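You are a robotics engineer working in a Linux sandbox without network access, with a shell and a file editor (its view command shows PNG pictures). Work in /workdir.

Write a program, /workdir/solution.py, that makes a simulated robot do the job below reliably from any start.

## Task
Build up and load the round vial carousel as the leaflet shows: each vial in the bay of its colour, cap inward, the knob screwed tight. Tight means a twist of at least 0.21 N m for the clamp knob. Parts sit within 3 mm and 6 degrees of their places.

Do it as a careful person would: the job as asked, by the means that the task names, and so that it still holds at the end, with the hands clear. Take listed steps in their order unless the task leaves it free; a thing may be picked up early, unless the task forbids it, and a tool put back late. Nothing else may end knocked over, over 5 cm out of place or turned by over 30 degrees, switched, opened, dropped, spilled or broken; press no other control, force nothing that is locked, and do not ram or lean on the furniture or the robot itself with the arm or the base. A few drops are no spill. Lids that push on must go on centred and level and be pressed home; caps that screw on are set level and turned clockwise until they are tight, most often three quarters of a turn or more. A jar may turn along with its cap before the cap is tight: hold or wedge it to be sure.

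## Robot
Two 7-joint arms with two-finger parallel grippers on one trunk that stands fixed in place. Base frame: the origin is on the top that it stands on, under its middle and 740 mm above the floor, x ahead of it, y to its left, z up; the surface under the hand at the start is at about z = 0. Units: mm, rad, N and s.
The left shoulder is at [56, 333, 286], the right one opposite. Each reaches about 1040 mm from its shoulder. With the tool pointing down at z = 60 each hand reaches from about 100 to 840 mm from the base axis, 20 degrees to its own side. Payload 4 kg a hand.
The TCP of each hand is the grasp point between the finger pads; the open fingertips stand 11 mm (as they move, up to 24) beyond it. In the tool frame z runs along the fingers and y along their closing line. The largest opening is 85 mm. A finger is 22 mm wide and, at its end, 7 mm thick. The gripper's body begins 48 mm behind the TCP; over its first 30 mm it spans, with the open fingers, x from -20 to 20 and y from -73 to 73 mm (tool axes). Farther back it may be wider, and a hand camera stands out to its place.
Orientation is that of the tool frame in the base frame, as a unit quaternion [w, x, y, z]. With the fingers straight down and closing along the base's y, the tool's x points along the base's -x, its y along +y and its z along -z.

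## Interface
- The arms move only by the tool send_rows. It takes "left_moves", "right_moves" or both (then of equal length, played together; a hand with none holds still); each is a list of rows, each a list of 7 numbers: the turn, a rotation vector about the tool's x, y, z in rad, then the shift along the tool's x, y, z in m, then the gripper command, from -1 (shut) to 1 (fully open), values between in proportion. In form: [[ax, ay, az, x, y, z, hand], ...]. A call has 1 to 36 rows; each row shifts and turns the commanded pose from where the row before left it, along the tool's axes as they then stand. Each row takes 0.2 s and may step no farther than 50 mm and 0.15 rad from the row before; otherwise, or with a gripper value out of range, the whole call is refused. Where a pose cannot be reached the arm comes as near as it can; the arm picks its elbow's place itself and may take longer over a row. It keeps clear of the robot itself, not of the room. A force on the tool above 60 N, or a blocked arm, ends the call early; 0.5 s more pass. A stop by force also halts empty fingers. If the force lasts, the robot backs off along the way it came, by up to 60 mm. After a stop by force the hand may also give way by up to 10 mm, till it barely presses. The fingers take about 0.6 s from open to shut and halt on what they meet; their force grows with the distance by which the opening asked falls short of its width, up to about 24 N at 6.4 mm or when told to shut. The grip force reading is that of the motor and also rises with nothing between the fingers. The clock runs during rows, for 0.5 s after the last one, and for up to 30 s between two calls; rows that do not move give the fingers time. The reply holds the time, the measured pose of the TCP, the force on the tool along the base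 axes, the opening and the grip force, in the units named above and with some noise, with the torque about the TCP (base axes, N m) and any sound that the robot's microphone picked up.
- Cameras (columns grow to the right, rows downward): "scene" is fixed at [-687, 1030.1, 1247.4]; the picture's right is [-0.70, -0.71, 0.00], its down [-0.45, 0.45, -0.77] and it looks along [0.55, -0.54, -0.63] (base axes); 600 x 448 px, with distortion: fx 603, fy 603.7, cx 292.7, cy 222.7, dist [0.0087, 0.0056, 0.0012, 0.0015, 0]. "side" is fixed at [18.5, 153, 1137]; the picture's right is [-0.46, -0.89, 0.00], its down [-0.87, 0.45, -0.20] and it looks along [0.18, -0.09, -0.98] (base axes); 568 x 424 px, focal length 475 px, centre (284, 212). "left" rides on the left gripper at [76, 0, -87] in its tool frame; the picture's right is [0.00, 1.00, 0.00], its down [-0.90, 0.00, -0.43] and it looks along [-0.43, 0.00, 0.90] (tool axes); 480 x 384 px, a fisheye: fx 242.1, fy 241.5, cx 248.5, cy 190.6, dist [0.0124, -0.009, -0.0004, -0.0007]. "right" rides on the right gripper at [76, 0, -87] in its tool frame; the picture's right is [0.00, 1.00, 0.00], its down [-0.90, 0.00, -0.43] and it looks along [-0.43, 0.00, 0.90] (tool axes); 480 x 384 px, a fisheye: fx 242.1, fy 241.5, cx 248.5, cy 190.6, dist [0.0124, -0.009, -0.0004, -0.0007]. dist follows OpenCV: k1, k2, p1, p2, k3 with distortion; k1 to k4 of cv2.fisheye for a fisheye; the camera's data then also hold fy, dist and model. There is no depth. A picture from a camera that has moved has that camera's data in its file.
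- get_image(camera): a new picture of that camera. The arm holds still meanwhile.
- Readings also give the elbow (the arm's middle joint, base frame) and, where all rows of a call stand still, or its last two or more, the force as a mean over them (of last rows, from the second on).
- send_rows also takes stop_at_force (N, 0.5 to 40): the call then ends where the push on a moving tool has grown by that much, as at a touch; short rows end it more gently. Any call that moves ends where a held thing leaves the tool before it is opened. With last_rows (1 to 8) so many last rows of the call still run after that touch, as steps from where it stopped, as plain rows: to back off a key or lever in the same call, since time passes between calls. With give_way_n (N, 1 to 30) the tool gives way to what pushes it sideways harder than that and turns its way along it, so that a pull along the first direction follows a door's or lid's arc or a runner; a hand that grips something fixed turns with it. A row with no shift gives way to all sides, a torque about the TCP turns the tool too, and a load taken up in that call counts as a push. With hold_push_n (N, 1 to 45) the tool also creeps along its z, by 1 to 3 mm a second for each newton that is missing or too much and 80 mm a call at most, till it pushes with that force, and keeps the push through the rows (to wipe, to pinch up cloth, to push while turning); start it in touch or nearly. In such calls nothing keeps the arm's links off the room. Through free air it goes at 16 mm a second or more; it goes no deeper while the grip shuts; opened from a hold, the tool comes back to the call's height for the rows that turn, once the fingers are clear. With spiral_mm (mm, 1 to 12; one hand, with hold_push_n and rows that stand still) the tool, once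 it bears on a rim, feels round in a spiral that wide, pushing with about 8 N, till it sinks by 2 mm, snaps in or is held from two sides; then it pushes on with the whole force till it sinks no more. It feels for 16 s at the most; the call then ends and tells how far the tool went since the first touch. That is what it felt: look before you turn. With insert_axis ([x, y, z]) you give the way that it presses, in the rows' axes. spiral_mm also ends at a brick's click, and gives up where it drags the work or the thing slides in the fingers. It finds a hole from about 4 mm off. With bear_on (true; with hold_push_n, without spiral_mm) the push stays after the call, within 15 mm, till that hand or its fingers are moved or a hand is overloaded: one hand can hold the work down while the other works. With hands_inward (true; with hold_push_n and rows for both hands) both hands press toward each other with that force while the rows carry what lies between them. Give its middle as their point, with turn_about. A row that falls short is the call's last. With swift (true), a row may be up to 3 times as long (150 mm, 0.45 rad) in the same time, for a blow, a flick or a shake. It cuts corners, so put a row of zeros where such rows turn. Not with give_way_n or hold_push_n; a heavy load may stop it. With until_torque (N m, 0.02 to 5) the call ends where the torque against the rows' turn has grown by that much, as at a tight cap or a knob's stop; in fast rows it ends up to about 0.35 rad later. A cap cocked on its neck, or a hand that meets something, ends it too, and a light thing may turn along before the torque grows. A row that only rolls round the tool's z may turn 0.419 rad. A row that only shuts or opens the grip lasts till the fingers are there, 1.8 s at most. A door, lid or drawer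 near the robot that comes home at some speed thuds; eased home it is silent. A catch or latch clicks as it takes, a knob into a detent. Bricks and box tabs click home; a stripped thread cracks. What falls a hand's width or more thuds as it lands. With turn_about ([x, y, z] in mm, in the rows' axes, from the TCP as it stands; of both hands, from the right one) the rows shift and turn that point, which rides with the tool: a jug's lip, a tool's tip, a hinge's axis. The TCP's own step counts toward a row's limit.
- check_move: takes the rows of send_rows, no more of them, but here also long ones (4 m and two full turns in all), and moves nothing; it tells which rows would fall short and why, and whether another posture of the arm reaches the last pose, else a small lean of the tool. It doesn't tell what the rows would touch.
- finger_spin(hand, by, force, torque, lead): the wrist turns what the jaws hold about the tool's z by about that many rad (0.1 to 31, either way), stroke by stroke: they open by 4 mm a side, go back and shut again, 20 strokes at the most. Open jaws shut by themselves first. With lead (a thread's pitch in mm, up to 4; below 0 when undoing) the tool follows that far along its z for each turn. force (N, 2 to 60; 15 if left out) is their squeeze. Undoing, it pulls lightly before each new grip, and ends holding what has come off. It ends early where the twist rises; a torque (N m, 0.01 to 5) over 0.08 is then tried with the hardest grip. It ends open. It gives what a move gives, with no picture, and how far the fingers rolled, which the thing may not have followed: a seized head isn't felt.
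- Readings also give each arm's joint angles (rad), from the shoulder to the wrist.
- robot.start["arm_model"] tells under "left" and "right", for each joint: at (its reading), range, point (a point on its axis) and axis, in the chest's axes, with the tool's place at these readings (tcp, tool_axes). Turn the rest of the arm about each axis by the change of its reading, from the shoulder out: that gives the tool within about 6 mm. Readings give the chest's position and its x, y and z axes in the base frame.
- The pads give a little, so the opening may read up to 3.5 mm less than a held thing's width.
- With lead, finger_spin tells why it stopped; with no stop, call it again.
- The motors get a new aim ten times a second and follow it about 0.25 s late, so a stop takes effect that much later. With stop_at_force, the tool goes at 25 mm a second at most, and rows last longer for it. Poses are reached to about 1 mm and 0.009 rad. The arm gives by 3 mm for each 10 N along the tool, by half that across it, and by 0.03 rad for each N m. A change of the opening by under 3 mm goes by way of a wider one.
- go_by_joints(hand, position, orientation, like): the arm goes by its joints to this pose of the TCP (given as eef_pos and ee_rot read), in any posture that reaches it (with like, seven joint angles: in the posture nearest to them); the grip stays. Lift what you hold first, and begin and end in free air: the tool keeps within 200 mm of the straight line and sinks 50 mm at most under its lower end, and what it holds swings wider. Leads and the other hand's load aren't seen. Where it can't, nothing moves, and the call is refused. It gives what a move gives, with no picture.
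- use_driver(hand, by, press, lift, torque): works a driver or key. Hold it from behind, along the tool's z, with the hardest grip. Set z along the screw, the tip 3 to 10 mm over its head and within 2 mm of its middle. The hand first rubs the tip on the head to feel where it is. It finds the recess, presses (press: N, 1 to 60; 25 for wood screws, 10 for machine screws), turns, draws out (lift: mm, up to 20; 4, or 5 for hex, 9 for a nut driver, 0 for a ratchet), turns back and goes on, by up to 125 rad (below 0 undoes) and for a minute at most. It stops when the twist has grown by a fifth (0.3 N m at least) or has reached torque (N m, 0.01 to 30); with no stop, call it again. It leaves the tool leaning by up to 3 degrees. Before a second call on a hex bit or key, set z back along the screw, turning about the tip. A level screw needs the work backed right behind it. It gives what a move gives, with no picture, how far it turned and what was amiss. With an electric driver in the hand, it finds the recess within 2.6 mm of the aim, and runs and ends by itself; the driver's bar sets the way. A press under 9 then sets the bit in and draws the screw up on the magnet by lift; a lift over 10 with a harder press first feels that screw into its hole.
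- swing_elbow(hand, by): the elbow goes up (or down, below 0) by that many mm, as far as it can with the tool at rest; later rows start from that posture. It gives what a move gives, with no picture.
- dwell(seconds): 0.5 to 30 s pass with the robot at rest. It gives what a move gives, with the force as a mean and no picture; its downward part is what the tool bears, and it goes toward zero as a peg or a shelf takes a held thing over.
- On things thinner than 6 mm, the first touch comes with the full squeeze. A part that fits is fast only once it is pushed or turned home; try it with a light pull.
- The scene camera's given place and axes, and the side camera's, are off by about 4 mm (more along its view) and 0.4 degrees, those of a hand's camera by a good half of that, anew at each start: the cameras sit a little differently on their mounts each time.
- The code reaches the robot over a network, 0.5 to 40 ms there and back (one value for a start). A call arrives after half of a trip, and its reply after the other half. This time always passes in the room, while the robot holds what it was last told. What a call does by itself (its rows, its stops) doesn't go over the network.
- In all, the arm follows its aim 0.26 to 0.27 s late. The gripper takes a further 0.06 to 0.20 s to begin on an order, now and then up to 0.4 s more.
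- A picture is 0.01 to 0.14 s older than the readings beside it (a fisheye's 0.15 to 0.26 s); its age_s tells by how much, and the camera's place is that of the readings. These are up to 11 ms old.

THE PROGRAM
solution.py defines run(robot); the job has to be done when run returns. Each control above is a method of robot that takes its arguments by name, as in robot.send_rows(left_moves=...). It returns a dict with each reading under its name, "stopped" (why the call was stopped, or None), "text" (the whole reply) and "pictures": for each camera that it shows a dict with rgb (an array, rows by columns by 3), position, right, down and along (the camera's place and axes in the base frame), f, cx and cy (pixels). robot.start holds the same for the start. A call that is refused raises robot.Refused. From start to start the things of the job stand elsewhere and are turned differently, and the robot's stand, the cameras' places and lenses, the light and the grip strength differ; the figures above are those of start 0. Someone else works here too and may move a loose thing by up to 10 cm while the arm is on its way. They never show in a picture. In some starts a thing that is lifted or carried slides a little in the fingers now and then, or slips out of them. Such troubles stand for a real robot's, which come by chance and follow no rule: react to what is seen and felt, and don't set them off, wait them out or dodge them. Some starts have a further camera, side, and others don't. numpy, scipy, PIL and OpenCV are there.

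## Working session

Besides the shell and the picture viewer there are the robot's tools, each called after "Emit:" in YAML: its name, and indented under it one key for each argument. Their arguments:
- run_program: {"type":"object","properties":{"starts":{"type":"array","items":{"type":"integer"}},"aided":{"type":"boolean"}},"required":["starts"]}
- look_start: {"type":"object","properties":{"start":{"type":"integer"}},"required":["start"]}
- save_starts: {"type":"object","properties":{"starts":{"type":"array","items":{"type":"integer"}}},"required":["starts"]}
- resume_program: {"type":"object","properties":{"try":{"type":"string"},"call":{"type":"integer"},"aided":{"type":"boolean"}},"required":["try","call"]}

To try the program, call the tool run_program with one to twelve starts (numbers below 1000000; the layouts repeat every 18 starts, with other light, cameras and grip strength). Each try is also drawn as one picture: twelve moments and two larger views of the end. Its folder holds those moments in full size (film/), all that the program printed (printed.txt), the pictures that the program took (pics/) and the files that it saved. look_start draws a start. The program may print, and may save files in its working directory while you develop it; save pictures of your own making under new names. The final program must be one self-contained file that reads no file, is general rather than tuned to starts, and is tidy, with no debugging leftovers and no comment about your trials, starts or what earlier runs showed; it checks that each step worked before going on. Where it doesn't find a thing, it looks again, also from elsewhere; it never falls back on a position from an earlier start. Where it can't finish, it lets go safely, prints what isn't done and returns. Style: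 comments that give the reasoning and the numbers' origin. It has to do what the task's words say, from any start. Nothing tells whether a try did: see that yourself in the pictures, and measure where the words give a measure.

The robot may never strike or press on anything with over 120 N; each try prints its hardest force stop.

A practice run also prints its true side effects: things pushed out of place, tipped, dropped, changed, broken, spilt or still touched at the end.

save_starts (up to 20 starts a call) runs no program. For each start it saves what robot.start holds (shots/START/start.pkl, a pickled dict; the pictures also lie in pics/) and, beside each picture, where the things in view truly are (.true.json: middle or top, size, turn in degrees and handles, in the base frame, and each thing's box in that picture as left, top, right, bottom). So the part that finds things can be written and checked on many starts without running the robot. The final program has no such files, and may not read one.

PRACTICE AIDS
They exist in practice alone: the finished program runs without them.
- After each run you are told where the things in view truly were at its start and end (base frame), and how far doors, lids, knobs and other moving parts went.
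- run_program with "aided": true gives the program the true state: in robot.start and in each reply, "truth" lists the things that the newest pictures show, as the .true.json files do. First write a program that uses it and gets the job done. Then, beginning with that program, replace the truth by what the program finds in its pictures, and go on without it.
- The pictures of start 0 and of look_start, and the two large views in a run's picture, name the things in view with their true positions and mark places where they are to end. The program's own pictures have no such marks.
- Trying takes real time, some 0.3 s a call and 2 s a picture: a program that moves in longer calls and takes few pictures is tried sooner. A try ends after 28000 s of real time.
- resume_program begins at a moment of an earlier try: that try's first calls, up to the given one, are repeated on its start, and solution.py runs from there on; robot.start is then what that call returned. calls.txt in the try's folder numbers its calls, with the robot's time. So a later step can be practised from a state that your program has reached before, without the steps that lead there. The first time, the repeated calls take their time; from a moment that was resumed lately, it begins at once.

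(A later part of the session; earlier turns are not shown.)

```bash
cd /workdir && cat prog/g_cell.py
```

```text
# ---------------------------------------------------------------------------------------------
# The two arms over the table: looking round and getting about
# ---------------------------------------------------------------------------------------------

# What each hand looks at first: (ahead of the disc, to the hand's own side of it), from how far,
# and which way the camera faces. The three views of the disc from three sides calibrate it.
SURVEY = [((0, 0), 240, 0), ((170, 200), 330, 0), ((60, 270), 330, PI / 2), ((0, 0), 240, PI / 2),
          ((-200, 100), 330, PI), ((-200, 330), 330, PI), ((0, 0), 240, PI)]
ALL_ROUND = np.arange(12) * PI / 6
SEATED = (1.5, 1.5, 1.5, 0.03, 0.03, 0.03)  # how far a part in its seat may seem to be off


class Cell:
    """The robot and what it knows of the table."""

    def __init__(self, robot):
        readings = dict(robot.start)
        self.robot = robot
        self.arms = [Arm(robot, side, readings) for side in ("right", "left")]
        self.disc, self.corner, self.border = None, None, None
        self.steps = leaflet_steps()
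        self.fixed, self.things, self.views = list(MAST), [], []
        self.cradle = []  # the vials' places in it

    def other(self, arm):
        return self.arms[1 - self.arms.index(arm)]

    def loose(self, kind):
        return [thing for thing in self.things if thing.kind is kind and not thing.seat]

    def open_seats(self):
        return [seat for step in self.steps for seat in step if all(thing.seat is not seat for thing in self.things)]

    def due(self):
        """The open seats of the first step that isn't done."""
        seats = self.open_seats()
        return next(([seat for seat in seats if seat in step] for step in self.steps if set(step) & set(seats)), [])

    def missing(self):
        return [kind for kind in PARTS if sum(thing.kind is kind for thing in self.things) < kind.count]

    def is_new(self, part):
        return all(length(part.middle - thing.middle) > 6 for thing in self.things if thing.kind is part.kind)

    def solids(self, but=None):
        """Everything but the arms, what they hold, and one more thing."""
        absent = [but] + [arm.load for arm in self.arms]
        return (self.fixed + moved(self.disc, [DISC_SOLID, POST_SOLID])
                + [solid for pose in self.cradle for solid in moved(pose, [CRADLE_SOLID])]
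                + [solid for thing in self.things if thing not in absent for solid in thing.solids()])

    def set_disc(self, pose):
        self.disc = pose
        for thing in self.things:
            if thing.seat:
                thing.pose = pose @ thing.seat.pose

    def go(self, arm, joints, solids=()):
        other = self.other(arm)
        way = joints is not None and arm.route(joints, self.solids() + other.solids(other.joints) + list(solids))
        if not way:
            raise Trouble(f"the {arm.side} arm has no free way")
        for stop in way:
            arm.swing(stop)

    def park(self, arm):
        if not arm.is_parked:
            self.go(arm, arm.parked)

    def look_at(self, arm, point, distance, yaws, lean=0.0):
        """A view of a point from about straight above, or None if this arm can't get one."""
        other = self.other(arm)
        solids, postures = self.solids() + other.solids(other.parked), []
        for pitch, yaw in product((0, 0.3, -0.3, 0.6), yaws):
            hand = pointing(yaw, lean + pitch)
            eye = point - distance * hand[:3, :3] @ (-0.2, 0, 0.98)  # this keeps the fingers out of sight
            joints = posture(arm.side, shift(*eye) @ hand @ shift(*-CAMERA_AT))
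            if (joints is not None and arm.clearance(joints, solids, arm.width)[0] > 20
                    and not hidden(MAST + column_of(arm.side), point[None], eye, 10)[0]):
                postures.append((8 * abs(pitch) + length(joints - arm.joints), joints))
        for _, joints in sorted(postures, key=first_of)[:3]:
            with attempt():
                self.park(other)
                self.go(arm, joints)
                return arm.look()
        return None

    def plan_round(self, middle, reach, step=2.0):
        """A plan of the table within reach of a point."""
        high = np.minimum(middle[:2] + reach, self.corner)
        return Plan((max(middle[0] - reach, 0), high[0]), (middle[1] - reach, high[1]), step)

    def orient(self):
        """Find the disc and the furniture before anything moves."""
        pictures = dict(self.robot.start["pictures"])
        for _ in range(3):
            views = [View(picture) for picture in pictures.values()]
            self.disc = guess_disc(views)
            if self.disc is not None:
                break
            pictures = {name: self.robot.get_image(camera=name)["pictures"][name] for name in pictures}
        else:
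            raise Trouble("the disc is nowhere to be seen")
        for view in views:
            view.table = table_shade([view], self.disc)
        self.corner, solids = furniture(views)
        self.fixed += solids

    def cover(self, low, high):
        """What may stand where the table hasn't been searched: things 85 mm high to the right of
        y = `low`, and a leaflet along its back to the right of y = `high`."""
        slope = shift(self.corner[0] - 230) @ turn("y", 0.6)
        return [box((-3000, 3000), (-3000, low), (0, 85)), box((0, 200), (-3000, high), (0, 325), frame=slope)]

    def survey(self):
        """Look over the whole work place with both hands, and calibrate their cameras."""
        known = self.fixed
        self.fixed = known + self.cover(3000, 3000)
        for arm in self.arms:
            side = MIRROR[arm.side]
            views = [self.look_at(arm, self.disc[:3, 3] + (x, side * y, 0), distance,
                                  side * yaw + np.array([0, -0.4, 0.4])) for (x, y), distance, yaw in SURVEY]
            views = [view for view in views if view]
            arm.mount, self.disc = calibrate(views, self.disc)
            arm.table = table_shade(views, self.disc)
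            for view in views:
                view.table = arm.table
            self.views += views
        # Another kit's place begins past a tape, 385 mm to the disc's right. The arms keep off it,
        # but for the strip into which a part may be moved, and its leaflet begins 95 mm past the tape.
        self.border = self.disc[1, 3] - 385
        self.fixed = known + self.cover(self.border - 175, self.border - 95)

    def add(self, kind, views, plan):
        things = [Thing(kind, pose) for pose in find(kind, views, plan, self.solids())]
        self.things += things
        return things

    def add_rack(self, views, plan):
        """The rack, and the fins that stand in its slots, each whichever way round it is."""
        for rack in self.add(RACK, views, plan):
            for slot in RACK_SLOTS:
                fits = [locate(FIN, rack.pose @ slot @ way, views, 3, 0, rack.solids()) for way in RACK.likes]
                pose, rating = max(fits, key=lambda fit: fit[1])
                if rating > SURE and FIN in self.missing() and self.is_new(Thing(FIN, pose)):
                    self.things.append(Thing(FIN, pose))

    def take_stock(self):
        """Find everything in the survey's views, the large and the distinct things first."""
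        coarse, fine = (self.plan_round(self.disc[:3, 3], 480, step) for step in (4.0, 2.0))
        if not self.add(LEAFLET, self.views, coarse):
            raise Trouble("the leaflet, which the arms have to keep clear of, was not found")
        self.add_rack(self.views, coarse)
        self.cradle = [vial.pose for kind in VIALS.values() for vial in self.add(kind, self.views, fine)]
        for kind in (SPIDER, COLLAR, STOP, KNOB):
            self.add(kind, self.views, fine)
        self.look_again([])

    def views_of(self, point, distance=240):
        """Slanting views of a place from up to four sides, by whichever arm can get them."""
        views = []
        for arm in sorted(self.arms, key=lambda arm: length(shoulder_of(arm.side) - point) + 100 * arm.is_parked):
            for yaw in np.arange(4) * PI / 2:
                view = self.look_at(arm, point, distance, yaw + np.array([0, 0.4, -0.4]), lean=0.2)
                views += [view] if view else []
            if len(views) > 2:
                break
        return views

    def masks(self, views, but=None):
        """For each view, where it shows no edge of what is known."""
        known = [placed(self.disc, np.r_[DISC_EDGES, DISC_SLOTS])]
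        known += [placed(thing.pose, rows) for thing in self.things if thing is not but
                  for rows in [thing.kind.edges] + [RACK_LINES] * (thing.kind is RACK)]
        return [freshness(view, np.vstack(known), self.solids(but)) for view in views]

    def plausibility(self, part, solids):
        """How much a match counts for where it is. Past the border, what was there at the outset is
        the other kit's. A part rests on something, and it was upright when it was last seen."""
        under = carry(part.pose, part.kind.core) * (1, 1, 0)
        if not self.is_new(part) or part.middle[1] < self.border and bare(self.views, under).mean() < 0.5:
            return 0.0
        afloat = distance_to(solids, carry(part.pose, part.kind.edges[:, :3])).min() > 2.5
        return (0.8 if afloat else 1.0) * (1.05 if part.pose[2, 2] > 0.95 else 1.0)

    def spot(self, kind, views, place, likely):
        """The rating and the pose of the best match for a part near a place, however it lies.
        The `likely` poses are always tried, and so are slots and seats, which count for more."""
        plan, masks, solids = self.plan_round(place, 130, 1.5), self.masks(views), self.solids()

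        def fit(guess, weight=1.0):
            rating, pose = fit_fallen(kind, guess, views, masks, solids)
            return weight * rating * self.plausibility(Thing(kind, pose), solids), pose

        homes = [self.disc @ seat.pose for seat in self.open_seats() if seat.kind is kind]
        homes += [rack.pose @ slot @ way for rack in self.loose(RACK) for slot in RACK_SLOTS
                  for way in RACK.likes if kind is FIN]
        guesses = likely + propose_fallen(kind, evidence(kind, views, masks, plan, solids), plan, 14)
        fits = [fit(pose, 1.2) for pose in homes if apart(pose, shift(*place)) < 160]
        fits += [fit(pose) for pose in guesses if apart(pose, shift(*place)) < 200]
        # A long part's outline changes little when it is shifted along its length or turned over.
        for changes in ([shift(x) for x in (-15, -10, -5, 5, 10, 15)], kind.flips * (kind.ways == 1)):
            best = max(fits, key=first_of)[1]
            fits += [fit(best @ change) for change in changes]
        return max(fits, key=first_of)

    def look_round(self, place, likely):
        """Look for the missing parts at one place, and a second time right at any that seems to be
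        there. Gives what it found, as (rating, part)."""
        views, matches = self.views_of(place), []
        if len(views) < 2:
            return []
        if length(place - self.disc[:3, 3]) < 220:
            self.see_disc(views)
        if FIN in self.missing() and not self.loose(RACK):
            self.add_rack(views, self.plan_round(place, 260, 4.0))
        for kind in self.missing():
            rating, pose = self.spot(kind, views, place, likely.get(kind, []))
            if rating > 0.85 * LIKELY:
                middle = Thing(kind, pose).middle
                close = self.views_of(middle, 200) or views
                rating, pose = self.spot(kind, close, middle, [pose])
                matches.append((rating, Thing(kind, right_way_up(kind, pose, close), fallen=True)))
        return matches

    def accept(self, matches, least):
        """Take the best matches for the missing parts. A part may also have fallen right into a
        seat that is due; only the knob is then not done."""
        for rating, part in sorted(matches, key=first_of, reverse=True):
            if rating > least and part.kind in self.missing() and self.is_new(part):
                self.things.append(part)
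                for seat in self.due():
                    if seat.kind is part.kind is not KNOB and part.sits_at(self.disc @ seat.pose):
                        part.seat, part.fallen, part.pose = seat, False, self.disc @ seat.pose

    def forget(self, part, with_holder):
        """Forget a part, and perhaps its holder with all that is in it. Gives where that holder was."""
        self.things.remove(part)
        if not with_holder or part.fallen or part.kind is not FIN:
            return []
        racks = self.loose(RACK)
        self.things = [t for t in self.things if t.kind not in (FIN, RACK) or t.seat or t.fallen]
        return [rack.middle for rack in racks]

    def inspect(self, seats):
        """Look at the disc from all sides, and make sure that the parts sit in these seats, the right
        way round. An empty seat shows up to 0.15 of a part's outline. A part in doubt is looked for
        anew; if it is nowhere else, it is where it was felt to go."""
        views = self.views_of(self.disc[:3, 3])
        if not self.see_disc(views):
            views = self.find_disc()
        doubtful = []
        for part in [thing for thing in self.things if thing.seat in seats]:
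            kind, masks, solids = part.kind, self.masks(views, part), self.solids(part)
            poses = [part.pose] + [part.pose @ kind.flips[2]] * (kind.ways == 1)
            shares = [outline_share(kind, refine(kind.edges, pose, views, solids, SEATED)[0], views, masks, solids)
                      for pose in poses]
            doubtful += [part] if shares[0] < max(0.2, *shares) else []
        for part in doubtful:
            print(f"The {part.seat.name} is not clearly in its seat.")
            self.things.remove(part)
            self.look_again([part.middle], least=FOUND)
            if part.kind in self.missing():
                self.things.append(part)

    def look_again(self, places, likely=None, least=LIKELY):
        """Look for the missing parts, first at the given places and then all over the work place.
        `likely` gives, for a kind, the poses that its part may have. A match that is not sure, but
        rates over `least`, is taken only when there is no better one anywhere."""
        everywhere = [self.disc[:3, 3] + (x, y, 0) for x in (0, -190, 170) for y in (100, -100, 290, -290)]
        everywhere.sort(key=lambda place: length(place - places[0]) if places else 0)
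        matches = []
        for place in places + everywhere:
            if self.missing():
                matches += self.look_round(place * (1, 1, 0), likely or {})
                self.accept(matches, FOUND)
        self.accept(matches, least)

    def see_disc(self, views, span=5.0):
        """The disc is loose, and any push may shift or turn it; so it is measured again and again."""
        solids = [solid for thing in self.things if thing.seat for solid in thing.solids()]
        solids += [solid for arm in self.arms if arm.load
                   for solid in moved(arm.tool @ arm.held, arm.load.kind.solids)]
        yaws = np.linspace(-span, span, 11) / 100
        pose, _ = search(DISC_EDGES, self.disc, views, span, span / 5, yaws, solids)
        # The arm's own height is off by up to 1 mm, which must not pass for a shift of the disc.
        pose, share, count = refine(DISC_EDGES, pose, views, solids, slack=(3, 3, 0.7, 0, 0, 0.1))
        if share > 0.5 and count > 40:
            self.set_disc(flat(*pose[:2, 3], yaw_of(pose)))
        return share > 0.5 and count > 40

    def find_disc(self):
        """Find the disc wherever it has been moved to. Gives the views that show it."""
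        views = self.views_of(self.disc[:3, 3], 330)
        guess = guess_disc(views) if views else None
        if guess is not None:
            self.disc = guess
        if guess is None or not (self.see_disc(views, 12.0) and self.see_disc(views)):
            raise Trouble("the disc was not found again")
        return views
```

```bash
cd /workdir && cat prog/h_plan.py && cat src/dev_log.py && cat lg.sh low.py ed.py
```

```text
# ---------------------------------------------------------------------------------------------
# Choosing the arms and the grips
# ---------------------------------------------------------------------------------------------

HOVER = 70.0    # from this far back along its fingers, a hand has the part in the middle of its picture
CARRY = 66.0    # a carried part's foot passes 11 mm over the seated fins and end stops
RELEASE = 0.6   # of the gap: a vial is let go with the fingers 1.6 mm from the fins


@dataclass
class Leg:
    """One hand's turn with a part. It takes it where it lies, or else from the other hand, which
    holds it out at the pose `place`."""
    arm: Arm
    grip: Grip
    place: np.ndarray = None


@dataclass
class Move:
    """How one part gets to its seat, in which it ends turned by `like`, which leaves it looking
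    the same. A move without a seat sets it down at a `spot`, to be taken anew."""
    cost: float
    part: Thing
    legs: list
    seat: Seat = None
    like: np.ndarray = field(default_factory=shift)
    spot: np.ndarray = None


def lift_of(part):
    """How far a part is lifted before it is carried; one that lies on others has to clear those."""
    return max(CARRY - part.lowest, 35.0)


def room_between(grips):
    """For each pair of grips on one part, the distance between two open hands in them."""
    balls = np.array([hand_balls(grip.opening) for grip in grips])
    places = carry(np.array([grip.pose for grip in grips]), balls[..., :3])
    radii = balls[0, :, 3]
    return np.array([(cdist(places.reshape(-1, 3), one).reshape(len(grips), len(radii), -1)
                      - radii - radii[:, None]).min((1, 2)) for one in places])


class Planner:
    def __init__(self, cell):
        self.cell = cell
        self.spoilt = []  # the arms and their tools' poses in moves that went wrong

    def failed(self, move, pose):
        """Note a move that went wrong, whose part had lain at the pose."""
        first, last = move.legs[0], move.legs[-1]
        end = self.cell.disc @ move.seat.pose @ inverse(move.like) if move.seat else move.spot
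        self.spoilt += [(first.arm, pose @ first.grip.pose), (last.arm, end @ last.grip.pose)]
        self.spoilt += [(leg.arm, leg.place @ leg.grip.pose) for leg in move.legs[1:]]

    def penalty(self, arm, tool):
        """A tool pose that has failed once is avoided, and one that has failed twice is given up."""
        count = sum(one is arm and gap_between(tool, pose) < 10 for one, pose in self.spoilt)
        return 1.5 * count if count < 2 else np.inf

    def efforts(self, part, pose, grips, lift, spread=1.0):
        """How awkward it is to hold the part at a pose, for each arm and grip; infinite where the
        arm can't, or would touch something on the way in or out. The fingers open by the share
        `spread` of their gap."""
        cell, table = self.cell, np.full((2, len(grips)), np.inf)
        beside = MAST + [s for thing in cell.things for s in thing.solids()
                         if not thing.seat and thing is not part and thing.kind is not RACK]
        for a, arm in enumerate(cell.arms):
            other = cell.other(arm).solids(cell.other(arm).parked)
            solids = cell.solids(part)
            for g, grip in enumerate(grips):
                tool, opening = pose @ grip.pose, grip.width + spread * grip.gap
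                lean = math.acos(np.clip(-tool[2, 2], -1, 1))
                if lean > 1.0:
                    continue
                ends = [posture(arm.side, end) for end in (tool @ shift(z=-HOVER), tool, shift(z=lift) @ tool)]
                if any(end is None for end in ends) or np.abs(np.diff(ends, axis=0)).max() > 0.7:
                    continue
                way = np.r_[np.linspace(ends[0], ends[1], 4), np.linspace(ends[1], ends[2], 3)[1:]]
                # The fingertips reach farther as they shut; their last millimetre is felt.
                if arm.clearance(ends[1], solids, grip.width)[0] < -1:
                    continue
                elbow_room = arm.clearance(way, other, opening).min() - 5
                if min(arm.clearance(way, solids, opening).min(), elbow_room) > 0.5:
                    room = min(arm.clearance(way, beside, opening).min(), elbow_room / 3)
                    limits = np.maximum(np.abs(ends) - JOINT_RANGE + 0.15, 0).max()
                    table[a, g] = grip.cost + lean + max(0, 15 - room) / 8 + 4 * limits + self.penalty(arm, tool)
        return table

    def taking(self, part, grips):
        return self.efforts(part, part.pose, grips, lift_of(part))

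    def putting(self, part, seat):
        grips = part.kind.plain_grips
        table = self.efforts(part, self.cell.disc @ seat.pose, grips, seat.above - seat.pose[2, 3], RELEASE)
        if part.kind is KNOB:
            table[:, KNOB.ways:] = np.inf  # it is screwed on about the hand's own axis
        return table

    def direct(self, part, seat, taking, putting):
        """The easiest plain grip that serves at both ends. A part that looks the same from several
        sides may go into its seat any of these ways round."""
        grips = part.kind.plain_grips
        sides = len(grips) // len(PITCHES)
        same = np.kron(np.eye(len(PITCHES)), np.ones((sides, sides)) if part.kind.ways > 1 else np.eye(sides))
        total = taking[:, :, None] + putting[:, None, :] + np.where(same, 0, np.inf)
        for a, arm in enumerate(self.cell.arms):
            total[a] += 0.3 * arm.is_parked  # changing arms takes time
        a, taken, put = np.unravel_index(total.argmin(), total.shape)
        like = grips[taken].pose @ inverse(grips[put].pose)
        return Move(total.min(), part, [Leg(self.cell.arms[a], grips[taken])], seat, like)

    def spots(self, part, attitude=np.eye(4)):
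        """Poses in which a part can be set down, tipped as in `attitude`. They are on the bare table,
        first where both arms are at ease, 400 mm from their bases. A vial would roll there, so it
        goes back into the cradle."""
        cell, kind = self.cell, part.kind
        others = [solid for thing in cell.things if thing is not part for solid in thing.solids()]
        if kind.axle == "x":
            return [pose @ like for pose in cell.cradle for like in kind.likes
                    if distance_to(others, pose[:3, 3]) > 20]
        places = cell.plan_round(cell.disc[:3, 3], 340, 25.0).at(0).reshape(-1, 3)
        reach = length(kind.edges[:, :2]).max() + 15
        free = bare(cell.views, places[:, None] + [(*p, 0) for r in (reach / 3, reach) for p in circle(r, 12)])
        room = distance_to(others + moved(cell.disc, [DISC_SOLID]) + MAST, places) - reach
        ease = sum(np.abs(length(places[:, :2] - shoulder_of(side)[:2]) - 400) for side in MIRROR)
        pose = attitude @ shift(*-kind.middle)
        pose = shift(z=-Thing(kind, pose).lowest) @ pose
        return [flat(*places[k, :2], yaw) @ pose for k in np.argsort(ease - 5 * np.minimum(room, 20))
                if free[k].all() and room[k] > 0 for yaw in ALL_ROUND[::3]][:120]

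    def by_way_of_table(self, part, seat, putting):
        """A move to a spot from which the part can be taken straight to its seat, or None."""
        kind, moves = part.kind, []
        grips = [grip for grip in kind.plain_grips + kind.odd_grips if grip.pose[2, 2] < -0.6]
        taking = self.taking(part, grips)
        best = [g for g in np.argsort(taking.min(0))[:10] if taking[:, g].min() < np.inf]
        for pose in self.spots(part) if best and kind is not FIN else []:  # a fin would topple
            total = taking[:, best] + self.efforts(part, pose, [grips[g] for g in best], CARRY)
            if total.min() < np.inf:
                a, k = np.unravel_index(total.argmin(), total.shape)
                onward = self.direct(part, seat, self.efforts(part, pose, kind.plain_grips, CARRY), putting)
                move = Move(total.min() + onward.cost, part, [Leg(self.cell.arms[a], grips[best[k]])], spot=pose)
                moves += [move] if move.cost < np.inf else []
            if len(moves) > 11:
                break
        return min(moves, key=lambda move: move.cost, default=None)

    def meeting(self, part, giver, first, second):
        """A pose at which one arm can hold the part out and the other can take it, or None.
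        Each hand comes from its own side, and both lean by as much."""
        taker, solids = self.cell.other(giver), self.cell.solids(part)
        one, two = first.pose[:3, 2], second.pose[:3, 2]
        down = one + two + 0.01 * first.pose[:3, 0]  # hands that face each other get some direction too
        level = Rotation.align_vectors([(0, -MIRROR[giver.side], 0), (0, 0, -1)], [one - two, down / length(down)])[0]
        attitude = twist(np.r_[0, 0, 0, level.as_rotvec()]) @ shift(*-part.kind.middle)
        leans = (0, 0.5, -0.5) if length(down) > 0.5 else np.arange(6) * PI / 3
        choices = []
        for x, y, z, yaw, lean in product((300, 400), (0, 120, -120), (140, 200), (0, 0.5, -0.5), leans):
            place = flat(x, y, yaw, z) @ turn("y", lean) @ attitude
            ways = [[posture(arm.side, place @ grip.pose @ shift(z=-back)) for back in (0, HOVER)]
                    for arm, grip in ((giver, first), (taker, second))]
            if all(end is not None for way in ways for end in way) and np.abs(np.diff(ways, axis=1)).max() < 0.5:
                limits = min((JOINT_RANGE - np.abs(ways)).min(), 0.3)
                straight = max(0, 0.4 - np.abs(np.array(ways)[..., 5]).min())  # a straight wrist has to whirl
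                choices.append((z / 100 + abs(y) / 400 + abs(yaw) / 2 - 4 * limits + 4 * straight
                                + 2 * self.penalty(taker, place @ second.pose), place, ways))
        for _, place, (giving, taking) in sorted(choices, key=first_of):
            if (giver.clearance(giving, solids, first.opening).min() > 20
                    and taker.clearance(taking, solids, second.opening).min() > 20
                    and taker.clearance(taking[1], giver.solids(giving[0]), second.opening)[0] > 12
                    and giver.clearance(giving[1], taker.solids(taking[0]), first.opening)[0] > 12):
                return place
        return None

    def relay(self, part, seat, putting):
        """A move on which the hands pass the part on till one has it in a grip that seats it, or
        None. It is the cheapest way through a net whose knots are an arm with a grip."""
        kind, arms = part.kind, self.cell.arms
        ends = [(like, g) for like in kind.likes for g in np.flatnonzero(np.isfinite(putting).any(0))]
        grips = [replace(kind.plain_grips[g], pose=like @ kind.plain_grips[g].pose) for like, g in ends]
        grips += kind.odd_grips
        taking = self.taking(part, grips)
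        kept = [g for g, grip in enumerate(grips) if grip.cost <= 0.5 or np.isfinite(taking[:, g]).any()]
        grips, count = [grips[g] for g in kept], len(kept)
        room = room_between(grips)
        passing = 2 + np.maximum(12 - room, 0) / 5 + [np.inf if grip.shallow else grip.cost for grip in grips]
        passing[room < 3] = np.inf
        net = np.full((2 + 2 * count, 2 + 2 * count), np.inf)
        net[0, 2:] = 0.1 + taking[:, kept].ravel()
        net[2:2 + count, 2 + count:] = net[2 + count:, 2:2 + count] = passing
        for a, (k, (_, g)) in product(range(2), enumerate(ends)):
            net[2 + a * count + k, 1] = 0.1 + putting[a, g]
        for _ in range(25):
            knots = cheapest_way(net)[:-1]
            if not knots:
                return None
            legs = [Leg(arms[(knot - 2) // count], grips[(knot - 2) % count]) for knot in knots]
            for k in range(1, len(legs)):
                legs[k].place = self.meeting(part, legs[k - 1].arm, legs[k - 1].grip, legs[k].grip)
                if legs[k].place is None:
                    net[knots[k - 1], knots[k]] = np.inf
                    break
            else:
                return Move(0.0, part, legs, seat, ends[(knots[-1] - 2) % count][0])
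        return None

    def next_move(self, seats, later):
        """The next move towards one of the seats. The parts are shared out over these and the
        `later` seats of their kind, so that no awkward part is left with a seat it can't reach.
        A fallen part goes first, since it may lie in the way."""
        kinds = [seat.kind for seat in seats]
        parts = [thing for thing in self.cell.things if thing.kind in kinds and not thing.seat]
        parts.sort(key=lambda part: not part.fallen)
        if not parts:
            raise Trouble(f"no {kinds[0].name} was found")
        every = seats + [seat for seat in later if seat.kind in kinds]
        takings = [self.taking(part, part.kind.plain_grips) for part in parts]
        puttings, moves = {}, {}
        costs = np.full((len(parts), len(every)), 99.0)
        for (i, part), (j, seat) in product(enumerate(parts), enumerate(every)):
            if part.kind is seat.kind:
                if j not in puttings:
                    puttings[j] = self.putting(part, seat)
                moves[i, j] = self.direct(part, seat, takings[i], puttings[j])
                costs[i, j] = min(moves[i, j].cost, 50)
        shares = list(zip(*linear_sum_assignment(costs + 0.1 * costs ** 2)))
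        for i, j in sorted(moves, key=lambda pair: (not parts[pair[0]].fallen, pair not in shares, costs[pair])):
            if j < len(seats) and np.isfinite(puttings[j]).any():
                wanted = parts[i], seats[j], puttings[j]
                move = moves[i, j] if costs[i, j] < 50 else self.by_way_of_table(*wanted) or self.relay(*wanted)
                if move:
                    return move
        raise Trouble(f"no grip was found for the {parts[0].kind.name}")

    def free_spot(self, arm):
        """Where an arm can set its load down: upright, or else on the face that looks away from the hand."""
        part, down = arm.load, arm.held[2, :3]
        axis = (np.abs(down) + (0, 0, 0.2)).argmax()
        tip = Rotation.align_vectors([(0, 0, -1)], [np.eye(3)[axis] * np.sign(down[axis])])[0]
        for pose in self.spots(part, twist(np.r_[0, 0, 0, tip.as_rotvec()])):
            if self.efforts(part, pose, [arm.grip], CARRY)[self.cell.arms.index(arm), 0] < np.inf:
                return pose
        raise Trouble(f"there is no room to set the {part.kind.name} down")




# ---- development logging ----
import sys, pickle, time, traceback, builtins, functools
np.set_printoptions(precision=1, suppress=True, linewidth=200)
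LOG = open('log.txt', 'w')
N = [0, 0.0]
def log(*a):
    LOG.write(' '.join(str(x) for x in a) + '\n'); LOG.flush()
def print(*a):
    builtins.print(f'[{N[0]}]', *a); log('PRINT', *a)
def pz(p): return np.r_[p[:3, 3], np.degrees(yaw_of(p))]
def short(x):
    if isinstance(x, np.ndarray): return (str(pz(x)) + (f'~{np.degrees(np.arccos(np.clip(x[2,2],-1,1))):.0f}' if x[2, 2] < 0.9999 else '')) if x.shape == (4, 4) else str(x) if x.size < 8 else f'arr{x.shape}'
    if isinstance(x, (Kind, Seat)): return x.name
    if isinstance(x, Thing): return x.kind.name + short(x.pose)
    if isinstance(x, Arm): return x.side
    if isinstance(x, Grip): return f'G(w{x.width} {x.pose[:3,3]} z{x.pose[:3,2]}{" shallow" * x.shallow})'
    if isinstance(x, Leg): return f'{x.arm.side} {short(x.grip)}' + ('' if x.place is None else ' at ' + short(x.place))
    if isinstance(x, Move): return f'Move({short(x.part)} {" >> ".join(short(l) for l in x.legs)} cost {x.cost:.1f} -> {short(x.seat or x.spot)})'
    if isinstance(x, (float, np.floating)): return f'{x:.2f}'
    if isinstance(x, (tuple, list)): return '(' + ' '.join(short(y) for y in x) + ')' if len(x) < 5 else f'list{len(x)}'
    if isinstance(x, (View, Plan, Job, Cell, Planner, dict)): return ''
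    return str(x)
class Proxy:
    def __init__(s, r): s.r = r; s.start = r.start; s.Refused = r.Refused
    def __getattr__(s, name):
        def f(**k):
            N[0] += 1
            try: r = getattr(s.r, name)(**k)
            except s.Refused as e: log(f'   #{N[0]} {name} REFUSED {e}'); raise
            side = k.get('hand') or k.get('camera') or ('left' if 'left_moves' in k else 'right')
            o = {a: (len(v) if 'moves' in a else v) for a, v in k.items() if a not in ('position', 'orientation', 'like', 'hand', 'insert_axis')}
            N[1] = r.get('time', N[1])
            tail = ''
            if name == 'check_move': tail = r['text'][:200].replace('\n', ' | ') if 'fall short' in r['text'] else ''
            elif side in MIRROR and name != 'get_image':
                tail = f"p{np.array(r[side+'_eef_pos'])} F{np.array(r[side+'_ft_force'])} T{np.array(r[side+'_wrist_torque'])*100} w{r[side+'_width']} g{r[side+'_grip_force']}"
                if name == 'finger_spin' or 'hold_push_n' in k or r.get('stopped'): tail += ' | ' + ' | '.join(l for l in r['text'].split('\n') if not l.startswith(('left_', 'right_', 'chest', 'time')))[:400]
                elif 'sound' in r['text']: tail += ' | ' + ' | '.join(l for l in r['text'].split('\n') if 'sound' in l)
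            log(f"   #{N[0]} t{N[1]:.0f} {name} {o} {tail}")
            return r
        return f
def trace(owner, name, before=True):
    f = getattr(owner, name) if owner else globals()[name]; static = owner and isinstance(owner.__dict__.get(name), staticmethod)
    @functools.wraps(f)
    def g(*a, **k):
        if before: log(f'> {name}', *[short(x) for x in a])
        t = time.process_time(); r = f(*a, **k)
        if r is not None or not before: log(f'< {name}', *([] if before else [short(x) for x in a[:2]]), '=', short(r), f'cpu{time.process_time()-t:.1f}')
        return r
    setattr(owner, name, staticmethod(g) if static else g) if owner else globals().__setitem__(name, g)
KINDS = {k.name: k for k in PARTS + [RACK, LEAFLET]}
SHOTS = []
def true_things(readings):
    truth = readings.get('truth') or []
    return truth['things'] if isinstance(truth, dict) else truth
_look = Arm.look
def look(self):
    v = _look(self); v.n = N[0]
    SHOTS.append(dict(n=N[0], side=self.side, mount=self.mount, table=self.table, tool=self.tool, width=self.width, held=self.held, load=self.load and self.load.kind.name, truth=self.readings.get('truth')))
    if self.load:
        c = self.load.middle; t = min(true_things(self.readings), key=lambda t: length(np.array(t['centre']) - c), default=None)
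        if t and length(np.array(t['centre']) - c) < 25: log('  HELD', self.load.kind.name, 'off', (np.array(t['centre']) - c) @ self.load.pose[:3, :3], 'tilt', t.get('tilt'), 'yaw', round(t['yaw'] - pz(self.load.pose)[3]) % 90)
    pickle.dump(SHOTS, open('shots.pkl', 'wb'))
    return v
Arm.look = look
STATES = {}
def snapshot(c):
    seats = sum(c.steps, [])
    STATES[N[0]] = dict(disc=c.disc, corner=c.corner, border=c.border, fixed=list(c.fixed), cradle=c.cradle, things=[(t.kind.name, t.pose, seats.index(t.seat) if t.seat else None, t.fallen) for t in c.things],
                        arms=[(a.aim, a.opening, a.mount, a.table) for a in c.arms])
    pickle.dump(STATES, open('states.pkl', 'wb'))
def restore(c, s):
    seats = sum(c.steps, [])
    c.border = s['border']; c.disc, c.corner, c.fixed, c.cradle = s['disc'], s['corner'], s['fixed'], s['cradle']
    c.things = [Thing(KINDS[n], p, None if k is None else seats[k], f) for n, p, k, f in s['things']]
    for a, v in zip(c.arms, s['arms']): a.aim, a.opening, a.mount, a.table = v
def before(owner, name, hook):
    f = getattr(owner, name)
    def g(*a, **k): hook(*a, **k); return f(*a, **k)
    setattr(owner, name, g)
before(Job, 'carry_out', lambda self, move: (log(f'STATE {N[0]} t{N[1]:.0f}', short(move)), snapshot(self.cell)))
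before(Cell, 'look_round', lambda self, *a: snapshot(self))
before(Cell, 'inspect', lambda self, *a: snapshot(self))
def truth_note(self, part):
    t = min(true_things(self.arms[0].readings), key=lambda t: length(np.array(t['centre']) - part.middle), default=None)
    log('FALLEN', short(part), 'middle', part.middle, 'truth', t and (t['name'], t['centre'], t['yaw'], t.get('tilt')))
_accept = Cell.accept
def accept(self, *a):
    n = len(self.things); _accept(self, *a)
    for part in self.things[n:]: truth_note(self, part)
Cell.accept = accept
_share = outline_share
def outline_share(kind, pose, *a):
    r = _share(kind, pose, *a)
    if sys._getframe(1).f_code.co_name != 'rating_of': log('  INSPECT', kind.name, short(pose), f'{r:.2f}')
    return r
for o, names in ((Job, 'close_on reach_in hand_over lower let_go fit set_down screw_on scrape recover'), (Cell, 'look_round find_disc inspect')):
    for n in names.split(): trace(o, n)
trace(Cell, 'spot', False)
_assemble = Job.assemble
def assemble(self):
    log('STOCK', len(self.cell.things), *[short(t) for t in self.cell.things]); trace(None, 'locate', False); _assemble(self)
Job.assemble = assemble
_see = Cell.see_disc
def see_disc(self, *a):
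    r = _see(self, *a); log('  see_disc', r, pz(self.disc)); return r
Cell.see_disc = see_disc
_run = run
def run(robot):
    t = time.time()
    try: _run(Proxy(robot))
    except Exception: log(traceback.format_exc()); builtins.print(traceback.format_exc()[-600:])
    builtins.print(f'calls {N[0]} robot time {N[1]:.0f} real {time.time()-t:.0f}')
#!/bin/bash
# lg.sh run start from to : condensed log between calls
awk -v a=${3:-0} -v b=${4:-99999} '{ if (match($0,/^   #[0-9]+/)) n=substr($0,5,RLENGTH-4)+0; if (n>=a && n<=b) print }' runs/$(printf %03d $1)_start$2/log.txt | grep -v "get_image\|check_move\|dwell" | sed -e "s/| [a-z]* joints allow a turn[^|]*//" -e "s/; the commanded pose.*//" -e "s/the force on the tool changed by as much as was asked/TOUCH/" -e "s/'left_moves': /L/; s/'right_moves': /R/; s/send_rows //; s/'stop_at_force': /f/; s/'hold_push_n': /push/; s/'spiral_mm': /sp/; s/go_by_joints {}/go/; s/ cpu.*//; s/stopped in row/row/; s/([a-z]* hand): //" | tr -s ' ' | cut -c1-${W:-230}
import sys,re
# low.py RUN START from to : compact trace of the lowering
run,s,a,b=int(sys.argv[1]),sys.argv[2],int(sys.argv[3]),int(sys.argv[4]); n=0; out=''
for l in open(f'/workdir/runs/{run:03d}_start{s}/log.txt',errors='ignore'):
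    if l.startswith('   #'): n=int(l.split()[0][1:])
    if not a<=n<=b: continue
    m=re.search(r'p\[([^\]]*)\] F\[([^\]]*)\]',l)
    if m and 'send_rows' in l:
        p=[float(x) for x in m[1].split()]; F=[float(x) for x in m[2].split()]
        if 'hold_push' in l or 'stopped' in l: out+=f"({p[0]:.1f} {p[1]:.1f} {p[2]:.1f}|{F[0]:.0f} {F[1]:.0f} {F[2]:.0f}) "
    elif l.startswith(('> lower','STATE','PRINT')): out+='\n'+f'#{n} '+l.strip()[:150]+' '
    elif l.startswith(('> scrape',)): out+='\n    '+re.sub(' +',' ',l.strip()[2:])+' '
    elif l.startswith(('< ','  HELD','  see_disc')) and 'locate' not in l: out+=re.sub(' +',' ',l.strip().split('cpu')[0])+' '
print(out)
def sub(f,a,b,n=1):
    f='/workdir/prog/'+f if '/' not in f else f
    s=open(f).read(); assert s.count(a)>=1,(f,a); open(f,'w').write(s.replace(a,b) if n==0 else s.replace(a,b,n))
def cut(f,a,b,new):
    """replace from the start of a up to (not including) b"""
    f='/workdir/prog/'+f if '/' not in f else f
    s=open(f).read(); i=s.index(a); j=s.index(b,i+1) if b else len(s); open(f,'w').write(s[:i]+new+s[j:])
```

```bash
cd /workdir && ls runs | tail -15 && ls runs/$(ls runs | tail -1) | head; for s in 5 6 7 8 12 13 14 15 16 17 21 22; do echo "== $s"; grep -h "PRINT" runs/021*$s/printed.txt 2>/dev/null | cut -c1-150 | head -0; done
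```

```text
020_start12
020_start3
020_start5
021_start12
021_start13
021_start14
021_start15
021_start16
021_start17
021_start21
021_start22
021_start5
021_start6
021_start7
021_start8
calls.txt
film
film.png
log.txt
pics
printed.txt
shots.pkl
solution.py
states.pkl
== 5
== 6
== 7
== 8
== 12
== 13
== 14
== 15
== 16
== 17
== 21
== 22
```

```bash
cd /workdir && for s in 5 6 7 8 12 13 14 15 16 17 21 22; do echo "== $s"; grep -v "^$" runs/021_start$s/printed.txt | cut -c1-130 | uniq -c | head -30; done
```

```text
== 5
      1 [730] The carousel is loaded and its knob is tight.
      1 calls 730 robot time 1564 real 2687
== 6
      1 [256] Trouble: the fin has slipped
      1 [258] Trouble: the right arm did not arrive: stopped (right hand): the held thing left the tool; the commanded pose is now the mea
      1 [452] Trouble: the end stop at the pink bay would not go in
      1 [775] Trouble: the knob is no longer in its place
      1 [794] Trouble: the right arm has no free way
      1 [871] The carousel is loaded and its knob is tight.
      1 calls 871 robot time 1983 real 3294
== 7
      1 [57] Trouble: the fin could not be lifted
      1 [475] Trouble: the end stop at the purple bay would not go in
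      1 [772] Trouble: the spider is no longer in its place
      1 [893] The carousel is loaded and its knob is tight.
      1 calls 893 robot time 1900 real 3152
== 8
      1 [336] The fin at the pink bay is not clearly in its seat.
      1 [649] Trouble: the collar is no longer in its place
      9 [649] Trouble: the left arm has no free way
      1 [793] The carousel is loaded and its knob is tight.
      1 calls 793 robot time 1800 real 2907
== 12
      1 [754] The carousel is loaded and its knob is tight.
      1 calls 754 robot time 1636 real 2835
== 13
      1 [711] The carousel is loaded and its knob is tight.
      1 calls 711 robot time 1652 real 2751
== 14
      1 [59] Trouble: the fin could not be lifted
      1 [233] The fin at the purple bay is not clearly in its seat.
      1 [564] Trouble: the right arm did not arrive: stopped (right hand): the held thing left the tool; the commanded pose is now the mea
      1 [1045] The carousel is loaded and its knob is tight.
      1 calls 1045 robot time 2655 real 3867
== 15
      1 [711] The carousel is loaded and its knob is tight.
      1 calls 711 robot time 1493 real 2456
== 16
      1 [365] Trouble: the end stop at the orange bay would not go in
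      1 [769] The carousel is loaded and its knob is tight.
      1 calls 769 robot time 1704 real 2745
== 17
      1 [571] Trouble: the collar is no longer in its place
      1 [723] The carousel is loaded and its knob is tight.
      1 calls 723 robot time 1710 real 2800
== 21
      1 [401] Trouble: the end stop at the orange bay would not go in
      1 [558] Trouble: the end stop at the pink bay would not go in
      1 [862] The carousel is loaded and its knob is tight.
      1 calls 862 robot time 1826 real 3101
== 22
      1 [174] The fin at the purple bay is not clearly in its seat.
      1 [198] The fin at the purple bay is not clearly in its seat.
      1 [707] Trouble: the right arm did not arrive: stopped (right hand): the held thing left the tool; the commanded pose is now the mea
      1 [820] The carousel is loaded and its knob is tight.
      1 calls 820 robot time 1908 real 3111
```

```bash
cd /workdir && W=200 ./lg.sh 21 8 640 700; echo ------; W=200 ./lg.sh 21 6 770 815
```

```text
 see_disc True [350.8 61.9 0. 0.4]
 INSPECT purple vial [ 441.1 62.4 24. -179.5] 0.60
 INSPECT purple vial [441.7 62.7 24.5 0.6]~2 0.43
 INSPECT teal vial [350.9 153.5 23.9 -89.3]~1 0.58
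 INSPECT teal vial [353.2 154.6 24.3 89.7]~10 0.50
 INSPECT pink vial [260.1 60.7 24.1 0.5]~1 0.59
 INSPECT pink vial [ 258.1 61.5 24.1 -178.9]~4 0.49
 INSPECT orange vial [351.2 -29.4 23.5 90.1]~1 0.61
 INSPECT orange vial [351.6 -29.9 23.6 -89.5]~3 0.48
STATE 640 t1305 Move(collar[ 114.9 -104.6 0. 15.4] left G(w36 [ 0. 0. 27.] z[ 0. 0. -1.]) cost 0.0 -> collar)
> close_on left collar[ 114.9 -104.6 0. 15.4] G(w36 [ 0. 0. 27.] z[ 0. 0. -1.])
 #641 t1308 {L3} p[351.5 64.2 150.8] F[-0.1 -0.7 0. ] T[ 1. 0. -1.] w50.4 g0.1
 #642 t1312 go p[ 114.7 -104.1 97.2] F[-0.8 0.6 -0.2] T[-2. -2. -2.] w50.4 g0.1
< locate collar [ 114.9 -104.6 0. 15.4] = ([ 113.7 -105.3 0. 14.6] 0.71)
 #646 t1315 {L4} p[ 114.7 -104.9 50.3] F[-0.2 1.3 0.5] T[-2. 2. 1.] w50.4 g0.0
< locate collar [ 114.9 -104.6 0. 15.4] = ([115.9 -98.6 0. 18.3] 0.00)
 #649 t1318 {L6} p[ 113.9 -105.3 121.7] F[ 0.1 -0.3 0.5] T[ 1. -2. 3.] w50.4 g0.0
PRINT Trouble: the collar is no longer in its place
> recover the collar is no longer in its place
> look_round [ 114.9 -104.6 0. ] 
PRINT Trouble: the left arm has no free way
PRINT Trouble: the left arm has no free way
PRINT Trouble: the left arm has no free way
PRINT Trouble: the left arm has no free way
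PRINT Trouble: the left arm has no free way
PRINT Trouble: the left arm has no free way
PRINT Trouble: the left arm has no free way
PRINT Trouble: the left arm has no free way
PRINT Trouble: the left arm has no free way
 #650 t1342 go p[154.5 -88.4 144.6] F[-0.4 -0.3 0.2] T[-1. -3. 1.] w50.4 g0.0
 #653 t1350 go p[ 115.6 -106. 150.4] F[ 0.6 -0.2 -0.3] T[-2. 0. 0.] w50.4 g0.0
 #656 t1353 go p[ 116.4 -105.3 150.7] F[1. 0.4 0.5] T[ 2. -2. 1.] w50.4 g0.2
 #659 t1360 go p[ 116.1 -103.1 150.8] F[0.6 0.1 0.1] T[0. 1. 1.] w50.4 g0.1
< spot collar = (0.96 [180.3 -61.2 0. 13.1])
 #662 t1378 go p[193.1 -55.9 124. ] F[-0.1 -1.2 -0.6] T[-3. -3. 3.] w50.4 g0.0
 #665 t1382 go p[185.6 -48.9 124. ] F[-0.3 0.1 0. ] T[ 1. -1. 1.] w50.4 g0.1
 #668 t1387 go p[167.7 -56.1 124.2] F[0. 0.3 0.4] T[ 0. 1. -1.] w50.4 g0.0
 #671 t1394 go p[175.2 -73.7 124.4] F[0. 0.1 0.8] T[-1. 6. 1.] w50.4 g0.0
< spot collar = (0.79 [180.1 -61.2 0. 102.9])
< look_round = ((0.79 collar[180.1 -61.2 0. 102.9]))
FALLEN collar[180.1 -61.2 0. 102.9] middle [180.1 -61.2 10. ] truth ('bay fin', [253.0, 27.0, 38.0], -179.0, 5)
STATE 673 t1395 Move(collar[180.1 -61.2 0. 102.9] left G(w36 [ 0. 0. 27.] z[ 0. 0. -1.]) cost 0.0 -> collar)
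> close_on left collar[180.1 -61.2 0. 102.9] G(w36 [ 0. 0. 27.] z[ 0. 0. -1.])
 #674 t1410 go p[180.5 -61.3 97.1] F[ 0. -0.2 -0.9] T[-2. -3. -2.] w50.4 g0.1
< locate collar [180.1 -61.2 0. 102.9] = ([180.3 -61. 0. 103.1] 0.72)
 #678 t1412 {L4} p[180.3 -61.1 50.5] F[-0.2 0.8 -0.5] T[ 0. -2. -1.] w50.4 g0.0
< locate collar [180.1 -61.2 0. 102.9] = ([180.1 -61. 0. 103.3] 0.73)
> reach_in left G(w36 [ 0. 0. 27.] z[ 0. 0. -1.]) [180.1 -61. 27. -76.7]~180 13.68
 #681 t1415 {L7, f6} p[180.2 -61.4 26.9] F[ 0.3 -0.3 0. ] T[-2. 2. 3.] w50.4 g0.1
 #682 t1417 {L3} p[180.3 -61.4 27.1] F[-0.5 -0.2 0.1] T[ 4. -2. 2.] w36.2 g27.4
 #683 t1418 {L3} p[180.3 -61.2 38.9] F[ 0.5 0.3 -0.5] T[-3. 0. -1.] w36.2 g28.0
 #684 t1419 {L5} p[178.9 -60.6 93.1] F[ 0.5 -0.9 -0.8] T[0. 2. 2.] w36.2 g27.6
> fit left collar
 #685 t1424 go p[350.9 61.7 154.3] F[ 0.5 -0.2 -0.1] T[-2. 3. -2.] w36.2 g27.8
 #686 t1425 go p[351.3 61.2 118.7] F[-0.2 -0.9 -1.1] T[ 1. -1. 2.] w36.2 g27.9
 see_disc True [350.8 61.9 0. 0.5]
> lower left collar 0
 #689 t1427 {L1} p[351.3 61.2 119.1] F[-0.1 0. -0.8] T[ 3. -2. -3.] w36.2 g29.0
 #690 t1428 {L4, f5} p[350.8 61.4 100.2] F[-1. 0.7 -0.6] T[1. 2. 2.] w36.2 g27.7
 #691 t1434 {L30, f3.5} p[350.9 61.3 58.2] F[0.2 0.3 0.5] T[2. 1. 3.] w36.2 g27.7 | row 30 TOUCH
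 #692 t1436 {L6, push4.0} p[350.9 61.3 58.1] F[-0.8 1. 2.8] T[0. 0. 2.] w36.2 g27.1 
 #693 t1438 {L6, push7.0} p[350.9 61.3 58.1] F[-0.9 1.9 5.8] T[-2. 1. -2.] w36.2 g27.6 
< lower = True
> let_go left
 #694 t1440 {L3} p[350.8 61.3 58.1] F[ 0.2 -0.6 -0.1] T[-3. -2. 3.] w45.0 g0.0
 #695 t1441 {L5} p[351.4 61.4 80.6] F[ 0.6 0.5 -0.3] T[-2. 0. -3.] w45.1 g0.0
 #696 t1442 {L3} p[351.5 62.4 124.8] F[ 0.4 -0.3 -0.3] T[1. 0. 5.] w44.7 g0.0
> inspect (collar)
 #697 t1446 go p[349.5 61.6 150.7] F[-1. -0.8 -0.3] T[-3. 0. -1.] w44.7 g0.1
 #700 t1449 go p[350.2 60.2 150.6] F[-0.8 -0.3 -0.3] T[-1. 1. -3.] w44.7 g0.1
------
< locate knob [ 97.5 -189.9 0. 38.1] = ([ 96.6 -190. -0. 29.7] 0.72)
 #772 t1559 {L4} p[ 103. -186.8 54.3] F[ 0.1 -1. 0.2] T[ 4. 5. -1.] w44.8 g0.1
< locate knob [ 97.5 -189.9 0. 38.1] = ([ 99.5 -191.9 0. 38.1] 0.01)
 #775 t1562 {L6} p[ 114.5 -180.1 122.3] F[-0.4 -0.5 0.1] T[ 0. 1. -1.] w44.8 g0.1
PRINT Trouble: the knob is no longer in its place
> recover the knob is no longer in its place
> look_round [ 97.5 -189.9 0. ] 
 #776 t1566 go p[116.4 75.5 204.6] F[ 0.3 0.5 -0.2] T[-3. -2. 4.] w44.8 g0.0
 #777 t1570 go p[335.4 287.7 230.7] F[-0.1 -0.2 -0.1] T[-2. 0. 1.] w44.8 g0.0
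 #778 t1574 go p[207.9 584.6 257.4] F[0.2 0.7 0.9] T[ 1. -1. 2.] w44.8 g0.1
 #779 t1578 go p[ 300.9 -322.9 194.8] F[ 0.6 0.5 -0.5] T[ 1. 2. -2.] w38.0 g0.2
 #780 t1582 go p[ 137.3 -173.9 144.2] F[-1.2 0.1 0.4] T[ 1. -1. -2.] w38.0 g0.1
 #783 t1600 go p[ 81.1 -150.6 144.9] F[ 0.3 0.2 -1.3] T[3. 0. 0.] w38.0 g0.0
 #786 t1608 go p[ 144.2 -190.4 143.1] F[ 0.2 -0.5 0.7] T[ 2. 0. -4.] w38.0 g0.1
 #789 t1612 go p[ 98.4 -188.4 150.3] F[0.4 0.4 0.6] T[2. 0. 1.] w38.0 g0.1
< spot knob = (0.84 [ 26.3 -121.9 -0. -123.7])
 #792 t1629 go p[ 69.1 -103.6 115.9] F[-0.5 -0.2 0.5] T[0. 2. 3.] w38.0 g0.1
PRINT Trouble: the right arm has no free way
 #795 t1643 go p[165. -90.6 204.6] F[ 0.1 -0.4 0. ] T[ 0. 0. -3.] w38.0 g0.0
 #796 t1645 go p[ 44.5 -113.8 124. ] F[-0.7 0.6 0.2] T[ 2. 4. -1.] w38.0 g0.1
 #799 t1650 go p[ 306.4 -262. 178.2] F[-0.6 -0.4 0. ] T[-1. 0. -3.] w38.0 g0.0
 #800 t1653 go p[ 207.9 -584.4 258.3] F[-0.1 -0.5 -0.5] T[ 1. -2. -2.] w38.0 g0.0
 #801 t1657 go p[192.1 555.4 204.4] F[0. 0.7 0.2] T[0. 0. 1.] w44.8 g0.0
 #802 t1660 go p[383.3 210.2 165.7] F[ 0. -0.4 0.1] T[-2. -1. -1.] w44.8 g0.1
 #803 t1664 go p[ 45.4 -113.8 123.3] F[ 0.2 0.9 -0.3] T[ 1. 0. -3.] w44.8 g0.1
< spot knob = (0.84 [ 25.7 -121.8 -0. -134.2])
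< look_round = ((0.84 knob[ 25.7 -121.8 -0. -134.2]))
FALLEN knob[ 25.7 -121.8 -0. -134.2] middle [ 25.7 -121.8 11. ] truth ('end stop', [222.0, 53.0, 38.0], -176.0, 0)
STATE 805 t1665 Move(knob[ 25.7 -121.8 -0. -134.2] left G(w31.5 [-4. 4. 33.8] z[ 0.3 -0.3 -0.9]) cost 0.8 -> [188.1 -53.2 0. 180. ])
> close_on left knob[ 25.7 -121.8 -0. -134.2] G(w31.5 [-4. 4. 33.8] z[ 0.3 -0.3 -0.9])
 #806 t1681 go p[ 58.8 -121.6 98.3] F[0.2 0.1 0. ] T[-3. 2. -1.] w44.8 g0.0
< locate knob [ 25.7 -121.8 -0. -134.2] = ([ 25.5 -122.3 -0. -141. ] 0.70)
 #810 t1683 {L4} p[ 40.6 -124.3 55. ] F[ 0.8 -0.5 -0.2] T[-5. 1. -2.] w44.8 g0.0
< locate knob [ 25.7 -121.8 -0. -134.2] = ([ 25.2 -122.6 -0. -126. ] 0.71)
> reach_in left G(w31.5 [-4. 4. 33.8] z[ 0.3 -0.3 -0.9]) [ 30.8 -121.7 33.8 9. ]~157 13.61
 #813 t1687 {L8, f6} p[ 30.1 -121.9 33.3] F[-0.8 0.7 -0.7] T[-3. 1. 0.] w44.8 g0.0
 #814 t1688 {L3} p[ 30.2 -121.8 33.5] F[-0.1 0.9 -0.3] T[3. 0. 0.] w32.0 g39.3
 #815 t1689 {L3} p[ 30.6 -121.5 46.4] F[ 0.1 0. -0.6] T[ 4. -1. 2.] w32.0 g40.1
```

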